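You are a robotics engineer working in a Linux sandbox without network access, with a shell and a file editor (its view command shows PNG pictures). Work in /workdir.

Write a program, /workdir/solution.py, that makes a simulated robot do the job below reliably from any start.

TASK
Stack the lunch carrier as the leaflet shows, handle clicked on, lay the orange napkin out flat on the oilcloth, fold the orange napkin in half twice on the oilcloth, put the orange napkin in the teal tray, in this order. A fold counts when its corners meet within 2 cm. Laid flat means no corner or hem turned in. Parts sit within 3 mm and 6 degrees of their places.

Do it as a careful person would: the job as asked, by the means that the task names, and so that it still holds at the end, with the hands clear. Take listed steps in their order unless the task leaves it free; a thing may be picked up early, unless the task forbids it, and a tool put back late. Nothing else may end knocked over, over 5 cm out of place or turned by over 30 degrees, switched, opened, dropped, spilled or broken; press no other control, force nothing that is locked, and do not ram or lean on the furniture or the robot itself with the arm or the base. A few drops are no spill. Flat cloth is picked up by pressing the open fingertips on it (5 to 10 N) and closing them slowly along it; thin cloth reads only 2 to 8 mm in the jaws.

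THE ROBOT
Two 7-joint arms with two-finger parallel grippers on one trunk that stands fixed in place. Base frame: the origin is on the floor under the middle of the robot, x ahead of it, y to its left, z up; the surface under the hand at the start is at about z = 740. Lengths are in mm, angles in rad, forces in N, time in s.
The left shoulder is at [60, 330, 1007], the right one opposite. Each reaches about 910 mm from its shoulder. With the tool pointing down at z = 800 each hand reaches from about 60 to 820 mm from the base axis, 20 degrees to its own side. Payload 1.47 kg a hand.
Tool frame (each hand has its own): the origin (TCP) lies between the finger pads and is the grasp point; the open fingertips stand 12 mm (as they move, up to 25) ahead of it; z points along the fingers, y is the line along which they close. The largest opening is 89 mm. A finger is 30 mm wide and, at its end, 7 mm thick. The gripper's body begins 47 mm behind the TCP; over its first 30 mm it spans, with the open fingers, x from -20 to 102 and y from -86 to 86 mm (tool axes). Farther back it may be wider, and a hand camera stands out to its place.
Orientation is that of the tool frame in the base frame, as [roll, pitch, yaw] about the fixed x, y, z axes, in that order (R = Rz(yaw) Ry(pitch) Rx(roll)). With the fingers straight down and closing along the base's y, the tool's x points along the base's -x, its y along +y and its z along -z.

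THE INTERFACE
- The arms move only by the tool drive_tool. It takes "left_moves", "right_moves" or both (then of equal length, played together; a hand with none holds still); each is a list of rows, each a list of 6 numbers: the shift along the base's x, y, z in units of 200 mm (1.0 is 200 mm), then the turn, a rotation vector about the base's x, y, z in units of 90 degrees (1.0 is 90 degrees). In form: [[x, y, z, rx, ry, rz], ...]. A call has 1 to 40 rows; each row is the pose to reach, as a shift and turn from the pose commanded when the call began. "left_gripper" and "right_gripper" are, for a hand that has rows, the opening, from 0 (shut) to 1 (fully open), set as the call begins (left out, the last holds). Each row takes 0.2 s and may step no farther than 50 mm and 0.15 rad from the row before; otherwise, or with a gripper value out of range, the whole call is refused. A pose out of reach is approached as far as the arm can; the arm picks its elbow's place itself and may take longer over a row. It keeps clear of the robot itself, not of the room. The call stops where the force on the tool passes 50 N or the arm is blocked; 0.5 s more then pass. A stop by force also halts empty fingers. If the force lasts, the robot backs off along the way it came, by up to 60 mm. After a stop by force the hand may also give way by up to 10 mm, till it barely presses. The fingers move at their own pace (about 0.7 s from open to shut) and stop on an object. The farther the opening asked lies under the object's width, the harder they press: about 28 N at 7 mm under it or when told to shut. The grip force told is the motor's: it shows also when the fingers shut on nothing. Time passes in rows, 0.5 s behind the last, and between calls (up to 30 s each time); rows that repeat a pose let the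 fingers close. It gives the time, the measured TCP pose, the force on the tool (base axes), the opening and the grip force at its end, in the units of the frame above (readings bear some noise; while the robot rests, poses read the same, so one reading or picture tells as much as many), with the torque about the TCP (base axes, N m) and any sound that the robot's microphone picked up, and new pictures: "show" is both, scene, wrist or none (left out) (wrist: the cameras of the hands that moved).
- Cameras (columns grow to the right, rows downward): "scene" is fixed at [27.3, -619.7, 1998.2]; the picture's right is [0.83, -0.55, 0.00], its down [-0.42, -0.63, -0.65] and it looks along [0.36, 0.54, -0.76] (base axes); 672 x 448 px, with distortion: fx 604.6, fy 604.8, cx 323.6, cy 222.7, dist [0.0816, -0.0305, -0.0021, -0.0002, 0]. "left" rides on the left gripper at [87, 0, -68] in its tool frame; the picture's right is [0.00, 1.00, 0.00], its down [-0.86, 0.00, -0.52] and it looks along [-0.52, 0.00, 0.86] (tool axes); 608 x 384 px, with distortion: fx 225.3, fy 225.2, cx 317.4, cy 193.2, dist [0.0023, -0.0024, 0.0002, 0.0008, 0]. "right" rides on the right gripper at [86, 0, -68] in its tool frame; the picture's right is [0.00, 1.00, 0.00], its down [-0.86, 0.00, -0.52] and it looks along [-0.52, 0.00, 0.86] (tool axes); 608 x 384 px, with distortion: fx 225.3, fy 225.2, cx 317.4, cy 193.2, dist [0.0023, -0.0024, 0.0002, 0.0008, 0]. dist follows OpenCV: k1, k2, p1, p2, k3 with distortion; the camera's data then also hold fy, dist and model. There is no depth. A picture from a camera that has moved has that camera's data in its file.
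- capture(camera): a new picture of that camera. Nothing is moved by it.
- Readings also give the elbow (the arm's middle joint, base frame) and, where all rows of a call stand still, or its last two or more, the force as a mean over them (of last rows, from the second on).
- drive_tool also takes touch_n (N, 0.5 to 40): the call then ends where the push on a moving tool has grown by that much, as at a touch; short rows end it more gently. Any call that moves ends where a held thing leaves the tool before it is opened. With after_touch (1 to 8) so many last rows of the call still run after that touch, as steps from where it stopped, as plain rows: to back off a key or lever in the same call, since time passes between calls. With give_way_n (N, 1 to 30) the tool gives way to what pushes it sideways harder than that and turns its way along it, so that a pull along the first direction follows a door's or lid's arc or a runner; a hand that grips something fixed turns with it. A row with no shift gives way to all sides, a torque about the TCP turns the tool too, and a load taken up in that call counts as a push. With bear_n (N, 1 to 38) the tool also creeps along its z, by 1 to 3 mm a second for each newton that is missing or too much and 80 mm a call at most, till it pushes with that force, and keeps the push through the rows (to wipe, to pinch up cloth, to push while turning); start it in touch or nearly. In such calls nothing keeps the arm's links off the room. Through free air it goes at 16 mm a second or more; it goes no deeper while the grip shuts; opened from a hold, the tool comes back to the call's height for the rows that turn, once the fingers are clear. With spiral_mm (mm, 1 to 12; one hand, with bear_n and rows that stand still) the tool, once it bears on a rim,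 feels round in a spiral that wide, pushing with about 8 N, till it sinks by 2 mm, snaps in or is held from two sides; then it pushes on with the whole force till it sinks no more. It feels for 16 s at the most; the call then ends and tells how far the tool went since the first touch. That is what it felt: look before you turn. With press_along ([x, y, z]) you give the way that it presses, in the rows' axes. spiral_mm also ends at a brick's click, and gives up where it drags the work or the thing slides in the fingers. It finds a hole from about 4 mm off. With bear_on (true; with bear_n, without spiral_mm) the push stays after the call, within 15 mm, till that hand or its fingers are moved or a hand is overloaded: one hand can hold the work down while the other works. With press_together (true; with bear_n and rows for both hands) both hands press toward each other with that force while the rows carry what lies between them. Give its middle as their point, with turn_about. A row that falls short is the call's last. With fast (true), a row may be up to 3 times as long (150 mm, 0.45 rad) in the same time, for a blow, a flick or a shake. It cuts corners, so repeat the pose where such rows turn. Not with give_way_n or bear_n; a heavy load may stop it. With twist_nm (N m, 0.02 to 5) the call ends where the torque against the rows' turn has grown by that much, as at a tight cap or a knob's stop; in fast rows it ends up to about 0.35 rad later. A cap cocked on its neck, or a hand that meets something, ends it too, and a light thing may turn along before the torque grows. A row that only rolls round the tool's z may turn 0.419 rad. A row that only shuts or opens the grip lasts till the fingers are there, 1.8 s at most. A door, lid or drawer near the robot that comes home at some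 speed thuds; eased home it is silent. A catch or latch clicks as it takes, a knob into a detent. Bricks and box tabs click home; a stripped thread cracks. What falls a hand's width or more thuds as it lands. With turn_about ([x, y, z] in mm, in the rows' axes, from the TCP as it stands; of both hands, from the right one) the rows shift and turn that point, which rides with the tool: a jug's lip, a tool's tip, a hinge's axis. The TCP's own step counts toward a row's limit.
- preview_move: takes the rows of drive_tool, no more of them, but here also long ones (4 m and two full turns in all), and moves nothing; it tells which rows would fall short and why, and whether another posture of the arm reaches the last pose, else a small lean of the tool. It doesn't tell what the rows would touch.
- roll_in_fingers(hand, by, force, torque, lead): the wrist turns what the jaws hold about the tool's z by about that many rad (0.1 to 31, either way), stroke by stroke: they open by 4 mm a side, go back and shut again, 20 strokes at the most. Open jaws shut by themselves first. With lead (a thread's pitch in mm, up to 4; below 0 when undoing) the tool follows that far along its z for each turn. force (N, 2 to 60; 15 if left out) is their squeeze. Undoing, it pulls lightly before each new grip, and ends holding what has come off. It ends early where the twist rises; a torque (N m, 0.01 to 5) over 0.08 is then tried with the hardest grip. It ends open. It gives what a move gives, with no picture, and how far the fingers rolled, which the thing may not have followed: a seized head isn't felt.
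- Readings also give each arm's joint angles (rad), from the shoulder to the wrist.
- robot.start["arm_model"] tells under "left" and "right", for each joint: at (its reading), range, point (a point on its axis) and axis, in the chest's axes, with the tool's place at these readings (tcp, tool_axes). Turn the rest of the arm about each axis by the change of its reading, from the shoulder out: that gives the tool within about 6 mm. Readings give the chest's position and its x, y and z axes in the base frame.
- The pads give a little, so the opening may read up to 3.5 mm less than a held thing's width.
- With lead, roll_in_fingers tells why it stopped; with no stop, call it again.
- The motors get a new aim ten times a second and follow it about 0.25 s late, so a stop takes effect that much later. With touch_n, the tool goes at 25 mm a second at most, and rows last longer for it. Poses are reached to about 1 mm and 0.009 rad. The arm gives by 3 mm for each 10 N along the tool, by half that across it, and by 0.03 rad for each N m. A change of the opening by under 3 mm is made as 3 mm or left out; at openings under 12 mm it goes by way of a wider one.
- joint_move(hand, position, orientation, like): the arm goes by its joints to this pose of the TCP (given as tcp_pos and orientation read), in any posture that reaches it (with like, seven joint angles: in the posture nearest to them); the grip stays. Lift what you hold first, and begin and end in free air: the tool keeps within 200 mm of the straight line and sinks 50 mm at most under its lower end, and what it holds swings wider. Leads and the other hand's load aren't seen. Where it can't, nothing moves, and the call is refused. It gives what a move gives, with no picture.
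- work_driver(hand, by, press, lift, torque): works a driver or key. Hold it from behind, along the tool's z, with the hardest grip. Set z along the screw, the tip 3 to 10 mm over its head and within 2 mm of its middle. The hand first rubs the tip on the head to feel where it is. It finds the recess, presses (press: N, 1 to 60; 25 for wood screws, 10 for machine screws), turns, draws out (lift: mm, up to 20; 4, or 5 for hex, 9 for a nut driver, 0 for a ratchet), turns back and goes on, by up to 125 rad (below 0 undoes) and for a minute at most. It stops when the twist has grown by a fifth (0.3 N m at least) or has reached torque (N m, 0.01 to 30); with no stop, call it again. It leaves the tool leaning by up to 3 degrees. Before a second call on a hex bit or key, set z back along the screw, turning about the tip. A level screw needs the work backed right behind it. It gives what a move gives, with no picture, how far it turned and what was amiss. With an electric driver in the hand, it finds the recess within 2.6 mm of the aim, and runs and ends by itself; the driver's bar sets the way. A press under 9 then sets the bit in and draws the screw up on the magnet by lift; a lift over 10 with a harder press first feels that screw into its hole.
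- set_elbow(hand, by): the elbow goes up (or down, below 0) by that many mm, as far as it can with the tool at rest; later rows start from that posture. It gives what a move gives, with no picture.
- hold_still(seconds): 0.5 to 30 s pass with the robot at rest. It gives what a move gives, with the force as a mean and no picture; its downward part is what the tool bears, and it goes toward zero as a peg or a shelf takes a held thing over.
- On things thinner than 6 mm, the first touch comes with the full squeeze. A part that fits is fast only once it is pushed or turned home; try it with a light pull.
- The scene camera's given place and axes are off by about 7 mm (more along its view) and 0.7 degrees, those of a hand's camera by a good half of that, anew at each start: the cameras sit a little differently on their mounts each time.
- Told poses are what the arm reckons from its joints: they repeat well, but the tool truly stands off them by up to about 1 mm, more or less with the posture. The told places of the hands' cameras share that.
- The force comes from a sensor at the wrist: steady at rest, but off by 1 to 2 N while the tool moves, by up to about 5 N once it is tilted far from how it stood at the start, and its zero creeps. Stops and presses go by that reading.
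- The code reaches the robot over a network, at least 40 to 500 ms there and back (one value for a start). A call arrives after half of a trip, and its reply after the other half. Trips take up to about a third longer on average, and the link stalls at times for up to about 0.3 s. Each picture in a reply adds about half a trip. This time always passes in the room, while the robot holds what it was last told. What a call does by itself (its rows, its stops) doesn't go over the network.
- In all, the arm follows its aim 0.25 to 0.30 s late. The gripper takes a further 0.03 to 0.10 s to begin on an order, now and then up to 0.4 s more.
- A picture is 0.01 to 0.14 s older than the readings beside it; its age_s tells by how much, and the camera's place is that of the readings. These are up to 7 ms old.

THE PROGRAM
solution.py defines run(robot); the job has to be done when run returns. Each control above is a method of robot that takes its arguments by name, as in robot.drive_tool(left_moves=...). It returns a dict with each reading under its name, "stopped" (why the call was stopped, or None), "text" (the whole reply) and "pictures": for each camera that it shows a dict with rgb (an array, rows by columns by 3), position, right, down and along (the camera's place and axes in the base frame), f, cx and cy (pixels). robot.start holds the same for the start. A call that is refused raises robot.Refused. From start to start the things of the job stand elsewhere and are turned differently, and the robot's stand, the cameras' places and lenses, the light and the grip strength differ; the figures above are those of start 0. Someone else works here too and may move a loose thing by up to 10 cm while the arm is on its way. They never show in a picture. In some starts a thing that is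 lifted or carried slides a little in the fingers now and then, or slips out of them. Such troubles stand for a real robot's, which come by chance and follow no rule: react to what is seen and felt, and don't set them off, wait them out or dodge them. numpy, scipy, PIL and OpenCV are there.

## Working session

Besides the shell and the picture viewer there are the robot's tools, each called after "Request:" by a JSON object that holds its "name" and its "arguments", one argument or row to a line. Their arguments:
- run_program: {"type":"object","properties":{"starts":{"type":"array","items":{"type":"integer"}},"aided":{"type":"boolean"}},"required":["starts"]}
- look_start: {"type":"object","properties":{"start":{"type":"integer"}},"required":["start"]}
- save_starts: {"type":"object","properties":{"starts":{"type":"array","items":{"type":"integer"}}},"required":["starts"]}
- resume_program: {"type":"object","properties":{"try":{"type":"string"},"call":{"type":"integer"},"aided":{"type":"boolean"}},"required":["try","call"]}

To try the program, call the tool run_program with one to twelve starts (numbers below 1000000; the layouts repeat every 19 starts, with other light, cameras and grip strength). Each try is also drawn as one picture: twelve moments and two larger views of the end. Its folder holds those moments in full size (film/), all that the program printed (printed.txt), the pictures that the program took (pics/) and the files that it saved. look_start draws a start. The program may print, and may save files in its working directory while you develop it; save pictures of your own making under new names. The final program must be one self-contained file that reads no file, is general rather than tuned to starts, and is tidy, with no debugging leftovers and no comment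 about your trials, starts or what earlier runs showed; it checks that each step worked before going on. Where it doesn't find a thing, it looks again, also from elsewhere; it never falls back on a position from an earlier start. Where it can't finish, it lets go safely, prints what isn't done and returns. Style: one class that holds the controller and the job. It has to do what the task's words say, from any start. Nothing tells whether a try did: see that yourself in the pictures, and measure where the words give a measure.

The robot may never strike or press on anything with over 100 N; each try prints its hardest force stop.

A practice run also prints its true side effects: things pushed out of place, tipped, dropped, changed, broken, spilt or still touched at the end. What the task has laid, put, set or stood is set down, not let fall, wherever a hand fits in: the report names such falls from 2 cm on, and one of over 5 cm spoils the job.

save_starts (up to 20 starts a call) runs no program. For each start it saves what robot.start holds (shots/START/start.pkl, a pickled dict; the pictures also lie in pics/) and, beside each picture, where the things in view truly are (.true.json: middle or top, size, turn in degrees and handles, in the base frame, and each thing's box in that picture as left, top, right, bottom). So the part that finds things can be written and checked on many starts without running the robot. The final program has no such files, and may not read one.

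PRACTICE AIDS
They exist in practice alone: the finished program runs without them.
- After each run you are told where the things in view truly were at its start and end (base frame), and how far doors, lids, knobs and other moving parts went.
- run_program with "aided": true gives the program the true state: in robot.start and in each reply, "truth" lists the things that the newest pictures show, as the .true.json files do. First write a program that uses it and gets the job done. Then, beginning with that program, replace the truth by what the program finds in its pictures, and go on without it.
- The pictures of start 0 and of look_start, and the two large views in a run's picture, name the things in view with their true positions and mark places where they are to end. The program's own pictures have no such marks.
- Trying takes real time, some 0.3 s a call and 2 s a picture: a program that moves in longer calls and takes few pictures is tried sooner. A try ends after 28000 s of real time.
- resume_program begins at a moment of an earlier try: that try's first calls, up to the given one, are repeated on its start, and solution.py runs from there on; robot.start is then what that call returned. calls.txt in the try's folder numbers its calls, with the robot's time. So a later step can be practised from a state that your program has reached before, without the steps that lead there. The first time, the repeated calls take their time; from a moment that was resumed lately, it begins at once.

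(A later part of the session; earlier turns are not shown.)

View /workdir/tmp/a.png

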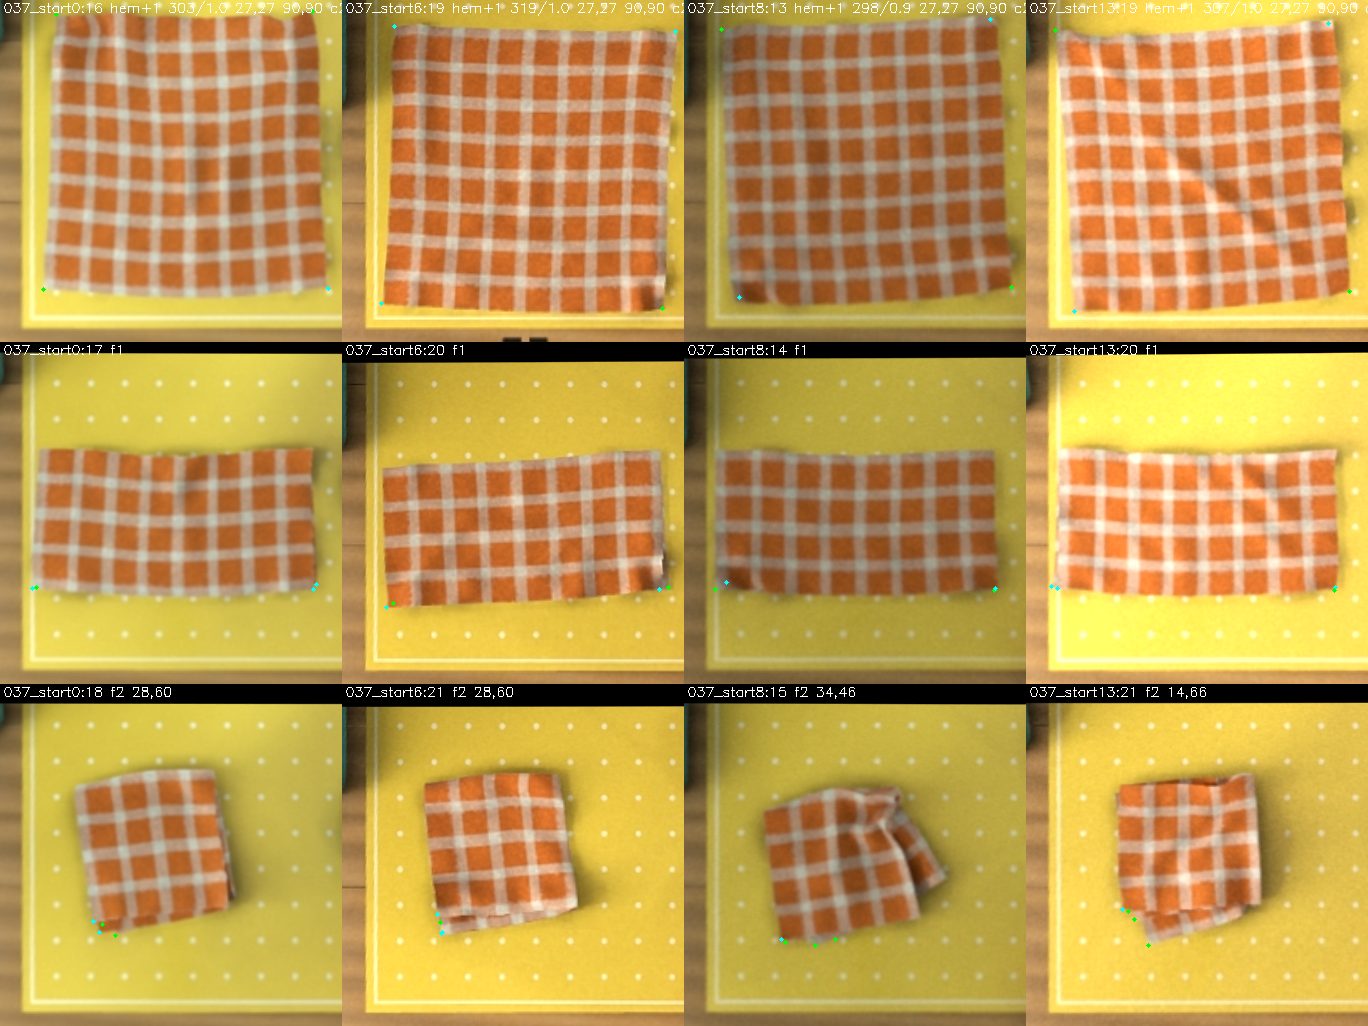

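```bash
cd /workdir; wc -l src/*; cat src/00_head.py src/10_motion.py src/20_camera.py
```

```text
  257 src/00_head.py
  177 src/10_motion.py
  212 src/20_camera.py
   66 src/30_edges.py
  195 src/40_parts.py
  322 src/50_carrier.py
  151 src/60_cloth.py
  236 src/70_handling.py
  207 src/80_napkin.py
   24 src/90_run.py
 1847 total
"""Stack the lunch carrier, then spread the napkin, fold it twice and lay it in the tray.

Lengths are in mm and angles in degrees unless a name says otherwise. A pose is a pair
(position, rotation matrix) in the base frame.
"""
from functools import lru_cache
from itertools import combinations, islice, product
from types import SimpleNamespace

import cv2
import numpy as np
from scipy import ndimage
from scipy.optimize import least_squares
from scipy.spatial.transform import Rotation

LEFT, RIGHT = "left", "right"
OTHER = {LEFT: RIGHT, RIGHT: LEFT}
X, Y, UP = np.eye(3)
TABLE, TABLE_EDGE = 740.0, 300.0

# The robot.
SHOULDER = {LEFT: np.array([60.0, 330.0, 1007.0]), RIGHT: np.array([60.0, -330.0, 1007.0])}
ARM_LENGTH, FOREARM, WRIST_OFFSET, WRIST_BULGE, TOOL_LENGTH = 648.0, 351.0, 76.0, 62.0, 247.0
FULL_GAP, FINGER_HALF_WIDTH = 89.0, 14.0
DOWN = np.diag([-1.0, 1.0, -1.0])
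CAMERA_PLACE = np.array([86.5, 0.0, -68.0])
CAMERA_ALONG = np.array([-0.518, 0.0, 0.855])
SAFE_HEIGHT = 1005.0

# The things of the job.
OILCLOTH_HALF = np.array([200.0, 190.0])
DOT_PITCH = np.array([40.0, 38.0])
POT_RADIUS, POT_HEIGHT, RIM_RADIUS = 55.5, 54.0, 53.3
ROD_OFFSET, ROD_HEIGHT = 68.0, 191.0
SOCKET_OFFSET, SOCKET_HEIGHT = 80.0, 45.0
TIER, HANDLE_FOOT, SPOON_FOOT = 48.0, 177.0, 4.0
# The napkin's plaid: squares to a side, their size and pitch, and how far the outer ones lie from a hem.
NAPKIN = 310.0
SQUARES, SQUARE, PLAID_PITCH, HEM_MARGINS = 8, 27.0, 38.8, np.array([13.8, 24.0])
CARRIER, RED, YELLOW, LID, HANDLE, SPOON = "carrier", "red pot", "yellow pot", "lid", "handle", "spoon"

# How the inside of an edge differs from its outside.
ANY, DARK, REDDISH, GREEN = range(4)


def vec(*values):
    return np.array(values, float)


def norm(v):
    return np.linalg.norm(v, axis=-1)


def unit(v):
    v = np.asarray(v, float)
    return v / np.maximum(norm(v), 1e-9)[..., None]


def at_height(point, z):
    return vec(point[0], point[1], z)


def heading(v):
    return np.degrees(np.arctan2(v[1], v[0]))


def toward(angle):
    return vec(np.cos(np.radians(angle)), np.sin(np.radians(angle)), 0.0)


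def wrap(value, period=360.0):
    return (value + period / 2) % period - period / 2


def turn(axis, angle):
    return Rotation.from_rotvec(unit(axis) * np.radians(angle)).as_matrix()


def facing(yaw, pitch=0.0):
    """Tool pointing down, its camera looking toward yaw; pitch tips the fingers to the camera's side."""
    return turn(UP, yaw) @ turn(Y, pitch) @ DOWN


def axes(z, x):
    """Rotation with the given z axis and an x axis as near to x as it can be."""
    y = unit(np.cross(z, x))
    return np.column_stack([np.cross(y, unit(z)), y, unit(z)])


def apply(pose, points):
    return np.asarray(points, float) @ pose[1].T + pose[0]


def chain(a, b):
    return apply(a, b[0]), a[1] @ b[1]


def inverse(pose):
    return -pose[1].T @ pose[0], pose[1].T


def shifted(pose, by):
    return pose[0] + by, pose[1]


def nudged(pose, change):
    """The pose after a shift (first three values) and a turn in rad (last three) along its own axes."""
    return chain(pose, (change[:3], Rotation.from_rotvec(change[3:]).as_matrix()))


def angle_between(a, b):
    return np.degrees(Rotation.from_matrix(a @ b.T).magnitude())


def box_corners(xs, ys, zs):
    return np.array([(x, y, z) for x in xs for y in ys for z in zs], float)


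def grid(xs, ys, z):
    return np.stack(np.broadcast_arrays(np.asarray(xs, float)[:, None], np.asarray(ys, float)[None, :], z), -1)


def edge_rows(points, tangents, tube=0.0, section=(0, 0), contrast=ANY, end=(0, 0, 0)):
    """Samples of an edge; seen from above, its outside lies to the right of the tangent.

    The edge may be the outline of a bar with a rounding radius (tube) and a half width and height (section).
    The edge across a bar's end gives the way that the end faces.
    """
    tangents = tangents + 0 * points
    up = np.where(abs(tangents[:, 2:]) > 0.9, Y, UP)
    return np.column_stack([points, tangents, section[0] * np.cross(tangents, up), section[1] * up,
                            np.tile([*end, tube, contrast], (len(points), 1))])


def ring(radius, count):
    return radius * np.array([toward(angle) for angle in np.arange(count) * 360 / count])


def circle_edge(centre, radius, count, sense=1, **profile):
    return edge_rows(centre + ring(radius, count), np.cross(UP, ring(sense, count)), **profile)


def line_edge(start, stop, count, **profile):
    return edge_rows(np.linspace(start, stop, 2 * count + 1)[1::2], unit(np.subtract(stop, start)), **profile)


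def both_sides(start, stop, count, **profile):
    return np.vstack([line_edge(start, stop, count, **profile), line_edge(stop, start, count, **profile)])


def shape(*edges, body_height=-np.inf):
    """The edges of a part in its own frame; a pot-wide body of this height may hide some."""
    return SimpleNamespace(edges=np.vstack(edges), body_height=body_height)


def rim_edges(foot):
    return np.vstack([circle_edge((foot + 52.8) * UP, RIM_RADIUS, 48, sense, section=(1.45, 1.1), contrast=DARK)
                      for sense in (1, -1)])


def ear_edges(z):
    """The two flat ears that take the rods, along x."""
    corners = vec((59, -11, 0), (79, -11, 0), (79, 11, 0), (59, 11, 0))
    return np.vstack([line_edge(side * a + z * UP, side * b + z * UP, 8)
                      for side in (1, -1) for a, b in zip(corners, corners[1:])])


def rod_edges(z):
    """The topmost ears, at a height, and the rods above them."""
    rods = [both_sides((x, 0, z + 12), (x, 0, ROD_HEIGHT - 12), int((ROD_HEIGHT - z) / 10), tube=3)
            for x in (ROD_OFFSET, -ROD_OFFSET)]
    return np.vstack(rods + [ear_edges(z)])


def knob_edges(foot):
    return circle_edge((foot + 26) * UP, 8.8, 12, tube=2, contrast=DARK)


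def disc_edges(foot):
    return circle_edge((foot + 7.6) * UP, 55.2, 48, tube=1)


def bar_edges(foot):
    """The handle's bar, along x; the caps under it end at its foot."""
    middle, profile = (foot + 22) * UP, dict(tube=4.5, contrast=REDDISH)
    ends = [line_edge(middle + 72.5 * x - 4 * along, middle + 72.5 * x + 4 * along, 8, section=(0, 3.3), end=x, **profile)
            for x in (X, -X) for along in (Y, UP)]
    return np.vstack(ends + [both_sides(middle - 72 * X, middle + 72 * X, 24, section=(4.2, 3.3), **profile)])


def grip_edges():
    """The spoon's green grip, which rises along z from its end."""
    ends = [line_edge(4 * UP - 2 * along, 4 * UP + 2 * along, 5, tube=4, contrast=GREEN, end=-UP) for along in (X, Y)]
    return np.vstack(ends + [both_sides(6 * UP, 82 * UP, 20, tube=6, contrast=GREEN)])


def bowl_edges():
    """The rim of the spoon's bowl, which is wide along x and hollow toward -y."""
    flat = vec((16, 0, 0), (0, 0, 24), (0, 0, 0))
    return edge_rows(ring(1, 24) @ flat + (0, -1, 128), unit(np.cross(UP, ring(1, 24)) @ flat))


RIM = shape(rim_edges(0))
EARS = shape(ear_edges(45.6), body_height=POT_HEIGHT)
POT = shape(RIM.edges, EARS.edges, *[circle_edge(vec(x, 0, 45.6), 4, 8) for x in (ROD_OFFSET, -ROD_OFFSET)],
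            body_height=POT_HEIGHT)
DISC, KNOB = shape(disc_edges(0)), shape(knob_edges(0))
SOCKET = shape(circle_edge(vec(0, SOCKET_OFFSET, SOCKET_HEIGHT), 7.5, 16, contrast=DARK))
BAR, GRIP = shape(bar_edges(0)), shape(grip_edges())
SHAPES = {RED: POT, YELLOW: POT, LID: shape(DISC.edges, KNOB.edges), HANDLE: BAR,
          SPOON: shape(GRIP.edges, bowl_edges())}

# Convex pieces that cover what a held part hides from the camera.
POT_BULK = [np.vstack([ring(POT_RADIUS, 24) + z * UP for z in (0, POT_HEIGHT)]),
            box_corners((-79, 79), (-11, 11), (43, 46))]
BULK = {RED: POT_BULK, YELLOW: POT_BULK, LID: [SHAPES[LID].edges[:, :3]],
        HANDLE: [box_corners((-77, 77), (-9, 9), (0, 30))],
        SPOON: [box_corners((-6, 6), (-6, 6), (0, 104)), box_corners((-16, 16), (-6, 8), (104, 152))]}

# How far a part may be off along and about its own axes when its pose is fitted.
ON_TABLE = (20, 20, 0.3, 0.02, 0.02, 10)
IN_PINCH = (3, 3, 3, 4, 4, 3)

POT_GAP, PINCH_GAP = 24.0, 40.0
TRAY_HALF, TRAY_HEIGHT, TRAY_FLOOR = 110.0, 30.0, 4.0
# Shares of the way along and of the way down, as hanging cloth is laid.
HEADROOM = 35.0
LAY_PATH = ((0, 0), (0.2, 0.05), (0.45, 0.28), (0.72, 0.62), (0.92, 0.9), (1.0, 1.0))
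SPOON_WATCH = vec(450, -10, 1010), facing(270, 90)
CALIBRATION_VIEWS = {
    LEFT: [(60, -70, 200, 20), (-90, -30, 280, 10), (0, 110, 110, 20), (0, 0, 250, 10), (-40, 40, 160, 20)],
    RIGHT: [(20, -130, 170, 20), (-150, 20, 110, 15), (-130, -130, 260, 20), (-60, -90, 150, 0), (-60, -90, 230, 20)]}
SEARCH_VIEWS = [(570, -100, 180), (440, -20, 110), (650, -150, 200), (430, -150, 180), (560, 80, 150), (450, 150, 220)]


class LunchJob:
    """The two-arm controller and the job it does."""

    def __init__(self, robot):
        self.robot = robot
        self.state = dict(robot.start)
        self.mount = {LEFT: np.zeros(6), RIGHT: np.zeros(6)}
        self.oilcloth = None
        self.sound = ""
        self.aim = {}
        self.parts = {}
        self.stack = [CARRIER]
        self.held = {LEFT: None, RIGHT: None}
        self.clicked = False
        self.napkin = None
        self.tray = None
        self.misses = []
        self.last_held = None
        self.chance = np.random.default_rng(0)
        self.stalls, self.widest = 0, 0.0
        self.wide, self.aside, self.by_edge, self.tray_gap, self.tray_slow = 60, 28, True, 56, False

    # ---------------------------------------------------------------- moving the arms

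    def pose(self, hand):
        return (vec(*self.state[hand + "_tcp_pos"]),
                Rotation.from_euler("xyz", self.state[hand + "_orientation"]).as_matrix())

    def gap(self, hand):
        return self.state[hand + "_finger_gap"]

    def force(self, hand):
        return vec(*self.state[hand + "_ft_force"])

    @staticmethod
    def tip_length(gap):
        """How far the fingertips stand ahead of the TCP at this opening."""
        return np.sqrt(55.0 ** 2 - (gap / 2 - 9) ** 2) - 30

    @staticmethod
    def lean_and_twist(rotation):
        """Split a tool rotation into a lean from straight down (rotation vector) and a twist, in rad."""
        axis = np.cross(-UP, rotation[:, 2])
        lean = unit(axis) * np.arctan2(norm(axis), -rotation[2, 2])
        rest = Rotation.from_rotvec(-lean).as_matrix() @ rotation @ DOWN
        return lean, np.arctan2(rest[1, 0], rest[0, 0])

    @staticmethod
    def wrist(hand, pose):
        """Where the forearm ends when the tool has this pose."""
        along = pose[1][:, 2]
        flange = pose[0] - TOOL_LENGTH * along
        back = SHOULDER[hand] - flange
        return flange + WRIST_OFFSET * unit(back - (back @ along) * along)

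    def spare_reach(self, hand, pose):
        return ARM_LENGTH - norm(self.wrist(hand, pose) - SHOULDER[hand])

    def spare_twist(self, hand, pose):
        """Roughly how many degrees the last joint stays from its stops at this pose."""
        twist = np.degrees(self.lean_and_twist(pose[1])[1])
        return abs(wrap(twist - heading(pose[0] - SHOULDER[hand])))

    def tracks(self, goals, step, other_way=False):
        """Cut the hands' lists of poses into rows, turning each wrist the way that its last joint should allow."""
        legs = {}
        for hand, poses in goals.items():
            position, rotation = self.pose(hand)
            lean, twist = self.lean_and_twist(rotation)
            last_joint = self.state[hand + "_joint angles"][6] * (1 if hand == RIGHT else -1)
            middle = twist + last_joint - np.radians(heading(position - SHOULDER[hand]))
            legs[hand] = [np.r_[position, lean, twist]]
            for position, rotation in poses:
                lean, new = self.lean_and_twist(rotation)
                near = twist + wrap(new - twist, 2 * np.pi)
                centre = middle + np.radians(heading(position - SHOULDER[hand]))
                if abs(near - twist) > 0.3:
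                    near = centre + wrap(new - centre, 2 * np.pi)
                    near -= other_way * 2 * np.pi * np.sign(near - twist)
                twist = near
                legs[hand].append(np.r_[position, lean, twist])
        rows = {hand: [] for hand in goals}
        for k in range(len(next(iter(goals.values())))):
            changes = {hand: leg[k + 1] - leg[k] for hand, leg in legs.items()}
            count = 1 + int(max(max(norm(d[:3]) / step, (norm(d[3:6]) + abs(d[6])) / max(0.13, step / 350))
                                for d in changes.values()))
            for hand, change in changes.items():
                for q in legs[hand][k] + np.arange(1, count + 1)[:, None] / count * change:
                    rotation = Rotation.from_rotvec(q[3:6]) * Rotation.from_rotvec(q[6] * UP)
                    rows[hand].append((q[:3], rotation.as_matrix() @ DOWN))
        return rows

    def commanded(self, hand):
        """The pose that the next rows will count from."""
        return self.aim[hand] if hand in self.aim and self.error(hand, self.aim[hand]) < 3 else self.pose(hand)

    def drive(self, **arguments):
        reply = self.robot.drive_tool(**arguments)
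        self.state.update(reply)
        self.sound = str(reply.get("heard", ""))
        if reply["stopped"] or "bear_n" in arguments:
            self.aim.clear()
        return reply["stopped"]

    @staticmethod
    def as_rows(origin, track):
        return np.array([np.r_[(p - origin[0]) / 200, Rotation.from_matrix(r @ origin[1].T).as_rotvec() / (np.pi / 2)]
                         for p, r in track])

    def can_follow(self, hand, poses, other_way=False):
        """Ask the robot whether an arm could follow these poses."""
        track = self.tracks({hand: poses}, 45, other_way)[hand]
        rows = self.as_rows(self.commanded(hand), track[::-(len(track) // 40 + 1)][::-1])
        try:
            return "every row is in reach" in self.robot.preview_move(**{hand + "_moves": rows.tolist()})["text"]
        except self.robot.Refused:
            return False

    def move_both(self, goals, gaps=None, step=45.0, rest=0, other_way=False, **options):
        """Lead the hands through their poses together; returns why the motion stopped early, or None."""
        tracks = {hand: rows + rows[-1:] * rest for hand, rows in self.tracks(goals, step, other_way).items()}
        origin = {hand: self.commanded(hand) for hand in goals}
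        arguments = {hand + "_gripper": float(np.clip(gap / FULL_GAP, 0, 1)) for hand, gap in (gaps or {}).items()}
        while any(tracks.values()):
            rows = {hand: self.as_rows(origin[hand], track[:40]) for hand, track in tracks.items()}
            count = min(int(np.cumprod(norm(r[:, 3:]) < 1.6).sum()) for r in rows.values())
< truncated lines 374-376 >
...           if stopped:
                return stopped
            origin = {hand: track[count - 1] for hand, track in tracks.items()}
            self.aim.update(origin)
            tracks = {hand: track[count:] for hand, track in tracks.items()}
        return None

    def move(self, hand, *poses, gap=None, **options):
        return self.move_both({hand: poses}, None if gap is None else {hand: gap}, **options)

    def shift(self, hand, by, **options):
        return self.move(hand, shifted(self.pose(hand), by), **options)

    def set_gap(self, hand, gap, rows=1, **options):
        return self.drive(**{hand + "_moves": [[0.0] * 6] * rows, hand + "_gripper": gap / FULL_GAP}, **options)

    def error(self, hand, pose):
        """Distance from a pose, with each degree counted as 2 mm."""
        here = self.pose(hand)
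        return max(norm(here[0] - pose[0]), 2 * angle_between(here[1], pose[1]))

    def settle(self, hand, pose, tolerance=1.0):
        """Close in on a pose in free air."""
        for _ in range(3):
            if self.error(hand, pose) < tolerance:
                break
            self.move(hand, pose, step=20, rest=1)

    def within_reach(self, hand, pose):
        """The pose, drawn toward the shoulder as far as the arm needs."""
        inward = unit(at_height(SHOULDER[hand] - pose[0], 0))
        for _ in range(60):
            if self.spare_reach(hand, pose) > 6:
                break
            pose = shifted(pose, 4 * inward)
        return pose

    def column(self, hand, pose, height):
        """Poses that rise from a pose to a height, as steeply as the arm's reach allows."""
        levels = np.linspace(pose[0][2], height, int(max(height - pose[0][2], 0) / 43) + 2)[1:]
        return [self.within_reach(hand, (at_height(pose[0], z), pose[1])) for z in levels if z > pose[0][2] + 1]

    def go(self, hand, *poses, **options):
        """Move through free air; anything that stops the arm is an error."""
        stopped = self.move(hand, *poses, **options)
        if stopped:
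            raise RuntimeError(f"the {hand} arm was stopped: {stopped}")

    def travel(self, hand, pose, height=SAFE_HEIGHT, **options):
        """Go to a pose by way of a height that clears everything on the table."""
        poses = self.column(hand, self.pose(hand), height) + self.column(hand, pose, height)[::-1] + [pose]
        turning = angle_between(pose[1], self.pose(hand)[1]) > 20
        other_way = turning and not self.can_follow(hand, poses) and self.can_follow(hand, poses, True)
        self.go(hand, *poses, rest=2, other_way=other_way, **options)
        if self.error(hand, pose) > 8:
            self.rearrange(hand, pose)

    def rearrange(self, hand, pose):
        """Let the arm take another posture for a pose in free air that it fell short of."""
        if min(pose[0][2], self.pose(hand)[0][2]) < TABLE + 110:
            raise RuntimeError(f"the {hand} arm is too low to take another posture")
        try:
            self.state.update(self.robot.joint_move(
                hand=hand, position=pose[0].tolist(), orientation=Rotation.from_matrix(pose[1]).as_euler("xyz").tolist()))
        except self.robot.Refused as reason:
            raise RuntimeError(f"the {hand} arm can't reach its goal: {reason}") from None

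    def park(self, hand):
        side = np.sign(SHOULDER[hand][1])
        self.travel(hand, (vec(420, 480 * side, SAFE_HEIGHT + 20), facing(180)))

    # ---------------------------------------------------------------- pictures

    def make_view(self, hand, picture):
        left, _, right = np.linalg.svd(np.column_stack([picture["right"], picture["down"], picture["along"]]))
        told = vec(*picture["position"]), left @ right
        view = SimpleNamespace(
            hand=hand, told=told, pose=nudged(told, self.mount[hand]), tool=self.pose(hand), gap=self.gap(hand),
            image=cv2.GaussianBlur(picture["rgb"].astype(np.float32), (0, 0), 0.7), dist=vec(*picture["dist"]),
            matrix=np.array([[picture["f"], 0, picture["cx"]], [0, picture["fy"], picture["cy"]], [0, 0, 1.0]]))
        view.free = self.beside_fingers(view)
        return view

    def look(self, hand):
        return self.make_view(hand, self.robot.capture(camera=hand)["pictures"][hand])

    def lookout(self, hand, target, height, rotation):
        """Tool pose at a height from which the hand's camera looks at a target, as nearly as the arm can."""
        eye, along = rotation @ CAMERA_PLACE, rotation @ CAMERA_ALONG
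        return self.within_reach(hand, (target + along * (height + eye[2] - target[2]) / along[2] - eye, rotation))

    def look_at(self, hand, target, height, rotation, **options):
        self.travel(hand, self.lookout(hand, target, height, rotation), **options)
        return self.look(hand)

    @staticmethod
    def project(view, points):
        q = (points - view.pose[0]) @ view.pose[1]
        x, y = (np.clip(q[..., k] / np.maximum(q[..., 2], 1e-3), -2.5, 2.5) for k in (0, 1))
        k1, k2, p1, p2 = view.dist[:4]
        r2 = x * x + y * y
        radial = 1 + k1 * r2 + k2 * r2 * r2
        bent = np.stack([x * radial + 2 * p1 * x * y + p2 * (r2 + 2 * x * x),
                         y * radial + 2 * p2 * x * y + p1 * (r2 + 2 * y * y)], -1)
        return bent * np.diag(view.matrix)[:2] + view.matrix[:2, 2]

    @staticmethod
    def rays(view, pixels):
        flat = cv2.undistortPoints(np.asarray(pixels, float).reshape(-1, 1, 2), view.matrix, view.dist)[:, 0]
        return unit(np.column_stack([flat, np.ones(len(flat))]) @ view.pose[1].T)

    def on_level(self, view, pixels, z):
        rays = self.rays(view, pixels)
        return view.pose[0] + rays * ((z - view.pose[0][2]) / np.minimum(rays[:, 2:], -1e-3))

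    @staticmethod
    def pick(image, pixels):
        """Values of an image at pixels of any array shape; zero outside it."""
        flat = pixels.reshape(-1, 2).astype(np.float32)
        padded = np.pad(flat, ((0, -len(flat) % 256), (0, 0))).reshape(-1, 256, 2)
        values = cv2.remap(image, padded, None, cv2.INTER_LINEAR).reshape(-1, *image.shape[2:])
        return values[:len(flat)].reshape(pixels.shape[:-1] + image.shape[2:])

    def colours(self, view, points):
        """The colours seen toward points, and which of these are in the picture and clear of the fingers."""
        pixels = self.project(view, points)
        return self.pick(view.image, pixels), self.pick(view.free, pixels) > 0.99

    def gripper_boxes(self, gap):
        """Rough boxes round the fingers and their links, as (x, y, z) ranges in the tool frame."""
        tip, inner = self.tip_length(gap), gap / 2
        boxes = [((-45, 45), (-55, 55), (-240, -88))]
        for side in (1, -1):
            boxes += [((-16, 16), (side * inner, side * (inner + 8)), (tip - 22, tip)),
                      ((-16, 16), (side * inner, side * (inner + 14)), (tip - 45, tip - 22)),
                      ((-20, 20), (side * (inner - 4), side * (inner + 24)), (tip - 62, tip - 45)),
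                      ((-20, 20), (0, side * (inner + 42)), (-88, tip - 62))]
        return boxes

    @lru_cache
    def hand_model(self, gap):
        """Boxes round the gripper and its camera, and points all through them."""
        boxes = self.gripper_boxes(gap) + [((70, 103), (-16, 16), (-88, -47)), ((30, 90), (-12, 12), (-130, -80))]
        return np.array(boxes), np.vstack([box_corners(*(np.linspace(*span, 4) for span in box)) for box in boxes])

    def beside_fingers(self, view):
        """Mask of the part of a hand's picture that its own gripper leaves free."""
        free = np.ones(view.image.shape[:2], np.uint8)
        for box in self.gripper_boxes(view.gap)[1:] + [((-37, 37), (-40, 40), (-80, -76))]:
            corners = self.project(view, apply(view.tool, box_corners(*box)))
            cv2.fillConvexPoly(free, cv2.convexHull(corners.astype(np.int32)), 0)
        free[-30:] = 0
        return cv2.erode(free, np.ones((7, 7), np.uint8), borderValue=0).astype(np.float32)

    @staticmethod
    def tints(colours):
        """Log ratios of red and of blue to green, and log brightness."""
        log = np.log(colours + 8)
        return log[..., 0] - log[..., 1], log[..., 2] - log[..., 1], log[..., 1]

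    def top_view(self, view, z):
        """A level over the table as a grid of spots 2 mm apart, their colours and which of them are in view."""
        spots = grid(np.arange(280, 900, 2), np.arange(-460, 800, 2), z)
        return (spots, *self.colours(view, spots))

    @staticmethod
    def blobs(mask, least):
        """The connected patches of a mask with at least so many cells, the largest first."""
        labels = ndimage.label(ndimage.binary_opening(mask))[0]
        sizes = np.bincount(labels.ravel())
        return [labels == k for k in np.argsort(-sizes) if k and sizes[k] >= least]

    # ---------------------------------------------------------------- the oilcloth, and the cameras' mounts

    def yellow(self, colours):
        red, blue, light = self.tints(colours)
        return (red > -0.12) & (red < 0.26) & (blue < -0.55 - red) & (light > 4.0)

    def find_dots(self, view):
        """Centres of the oilcloth's dots in a picture."""
        ground = cv2.medianBlur(view.image.astype(np.uint8), 13).astype(np.float32)
        red, blue, _ = self.tints(ground)
        inside = ndimage.binary_erosion((abs(red - 0.07) < 0.22) & (blue < -0.4) & (view.free > 0), iterations=6)
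        rise = view.image[..., 2] - ground[..., 2]
        dots = []
        for v, u in zip(*np.nonzero(inside & (rise > 12) & (rise == ndimage.maximum_filter(rise, 9)))):
            patch = rise[v - 6:v + 7, u - 6:u + 7] - 0.4 * rise[v, u]
            labels = ndimage.label(patch > 0)[0]
            blob = labels == labels[6, 6]
            if blob[1:-1, 1:-1].sum() == blob.sum():
                dots.append(vec(u - 6, v - 6) + ndimage.center_of_mass(blob * patch)[::-1])
        return np.array(dots)

    def camera_from_dots(self, view):
        """The camera's pose in the frame of the dot lattice, and the cells of the dots; None if they are too few."""
        dots = self.find_dots(view)
        if len(dots) < 20:
            return None
        spots = self.on_level(view, dots, TABLE)
        links = (spots[:, None] - spots[None]).reshape(-1, 3)
        links = links[abs(norm(links) - DOT_PITCH.mean()) < 5]
        angle = np.degrees(np.angle(np.sum((links[:, 0] + 1j * links[:, 1]) ** 4))) / 4
        results = []
        for yaw in (angle, angle + 90):
            seed = spots[np.argmin(norm(spots - np.median(spots, 0)))]
            trial = SimpleNamespace(**vars(view))
            trial.pose = chain(inverse((seed, turn(UP, yaw))), view.pose)
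            for radius, tolerance in ((100, 9), (150, 6), (400, 5), (400, 1.5)):
                flat = self.on_level(trial, dots, 0)[:, :2]
                cells = np.round(flat / DOT_PITCH)
                good = (norm(flat) < radius) & (norm(flat - cells * DOT_PITCH) < tolerance)
                if good.sum() < 8:
                    break
                points, start = np.column_stack([cells * DOT_PITCH, 0 * cells[:, 0]])[good], trial.pose

                def misfit(change):
                    trial.pose = nudged(start, change)
                    return (self.project(trial, points) - dots[good]).ravel()

                fit = least_squares(misfit, np.zeros(6), loss="cauchy", f_scale=0.4, x_scale="jac")
                trial.pose = nudged(start, fit.x)
            else:
                results.append((np.median(abs(fit.fun)) * len(dots) / good.sum(), good.sum(), trial.pose, cells[good]))
        best = min(results, key=lambda result: result[0], default=None)
        return best[2:] if best and best[0] < 0.4 and best[1] >= 18 else None

    def solve_mounts(self, sightings):
        """Fit both cameras' mounting errors and the oilcloth's pose to (view, camera pose on the lattice, cells)."""
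        def lattice(view, seen, mount):
            return chain(nudged(view.told, mount), inverse(seen))

        def mounts(x):
            return {LEFT: x[:6], RIGHT: x[6:12]}

        def misfit(x):
            errors = [x[:12] / np.tile([10, 10, 10, 0.03, 0.03, 0.03], 2)]
            for view, seen, _ in sightings:
                eye = nudged(view.told, mounts(x)[view.hand])
                tilt = Rotation.from_matrix(turn(UP, -x[14]) @ eye[1] @ seen[1].T)
                half_turn = turn(UP, 180 * round(tilt.magnitude() / np.pi))
                offset = turn(UP, -x[14]) @ (eye[0] - vec(x[12], x[13], TABLE)) - half_turn @ seen[0]
                errors += [np.r_[wrap(offset[:2], DOT_PITCH), offset[2]] / 0.6,
                           (tilt * Rotation.from_matrix(half_turn)).as_rotvec() / 0.001]
            return np.concatenate(errors)

        first = lattice(*sightings[0][:2], np.zeros(6))
        x = np.r_[np.zeros(12), first[0][:2], wrap(heading(first[1][:, 0]), 180)]
        x = least_squares(misfit, x, loss="soft_l1", f_scale=2, x_scale="jac").x
        self.mount = mounts(x)
        frame = vec(x[12], x[13], TABLE), turn(UP, x[14])
        cells = np.vstack([
            np.round(apply(chain(inverse(frame), lattice(view, seen, self.mount[view.hand])),
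                           np.column_stack([own * DOT_PITCH, 0 * own[:, 0]]))[:, :2] / DOT_PITCH)
            for view, seen, own in sightings])
        middle = [max(range(-8, 9), key=lambda k: np.sum(abs(column - k) <= 4)) for column in cells.T]
        self.oilcloth = apply(frame, np.r_[middle * DOT_PITCH, 0]), frame[1]

    def calibrate(self):
        """Find the oilcloth and learn from its dots how the cameras sit on the hands."""
        self.move_both({hand: [(at_height(self.pose(hand)[0], SAFE_HEIGHT + 30), facing(180))] for hand in OTHER},
                       {hand: 0 for hand in OTHER})
        for target in (vec(540, 300, TABLE), vec(540, 100, TABLE), vec(540, 520, TABLE)):
            spots, colours, seen = self.top_view(self.look_at(LEFT, target, 1060, facing(180, 20)), TABLE)
            cloth = self.blobs(self.yellow(colours) & seen, 10000)
            if cloth:
                break
        else:
            raise RuntimeError("the oilcloth wasn't found")
        middle, sightings = spots[cloth[0]].mean(0), []
        for hand, views in CALIBRATION_VIEWS.items():
            for x, y, yaw, pitch in views:
                view = self.look_at(hand, middle + (x, y, 0), SAFE_HEIGHT, facing(yaw, pitch))
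                seen = self.camera_from_dots(view)
                if seen:
                    sightings.append((view, *seen))
                if sum(sighting[0].hand == hand for sighting in sightings) == 3:
                    break
            if hand == LEFT:
                self.park(hand)
        if {sighting[0].hand for sighting in sightings} != {LEFT, RIGHT}:
            raise RuntimeError("the oilcloth's dots couldn't be made out")
        self.solve_mounts(sightings)
```

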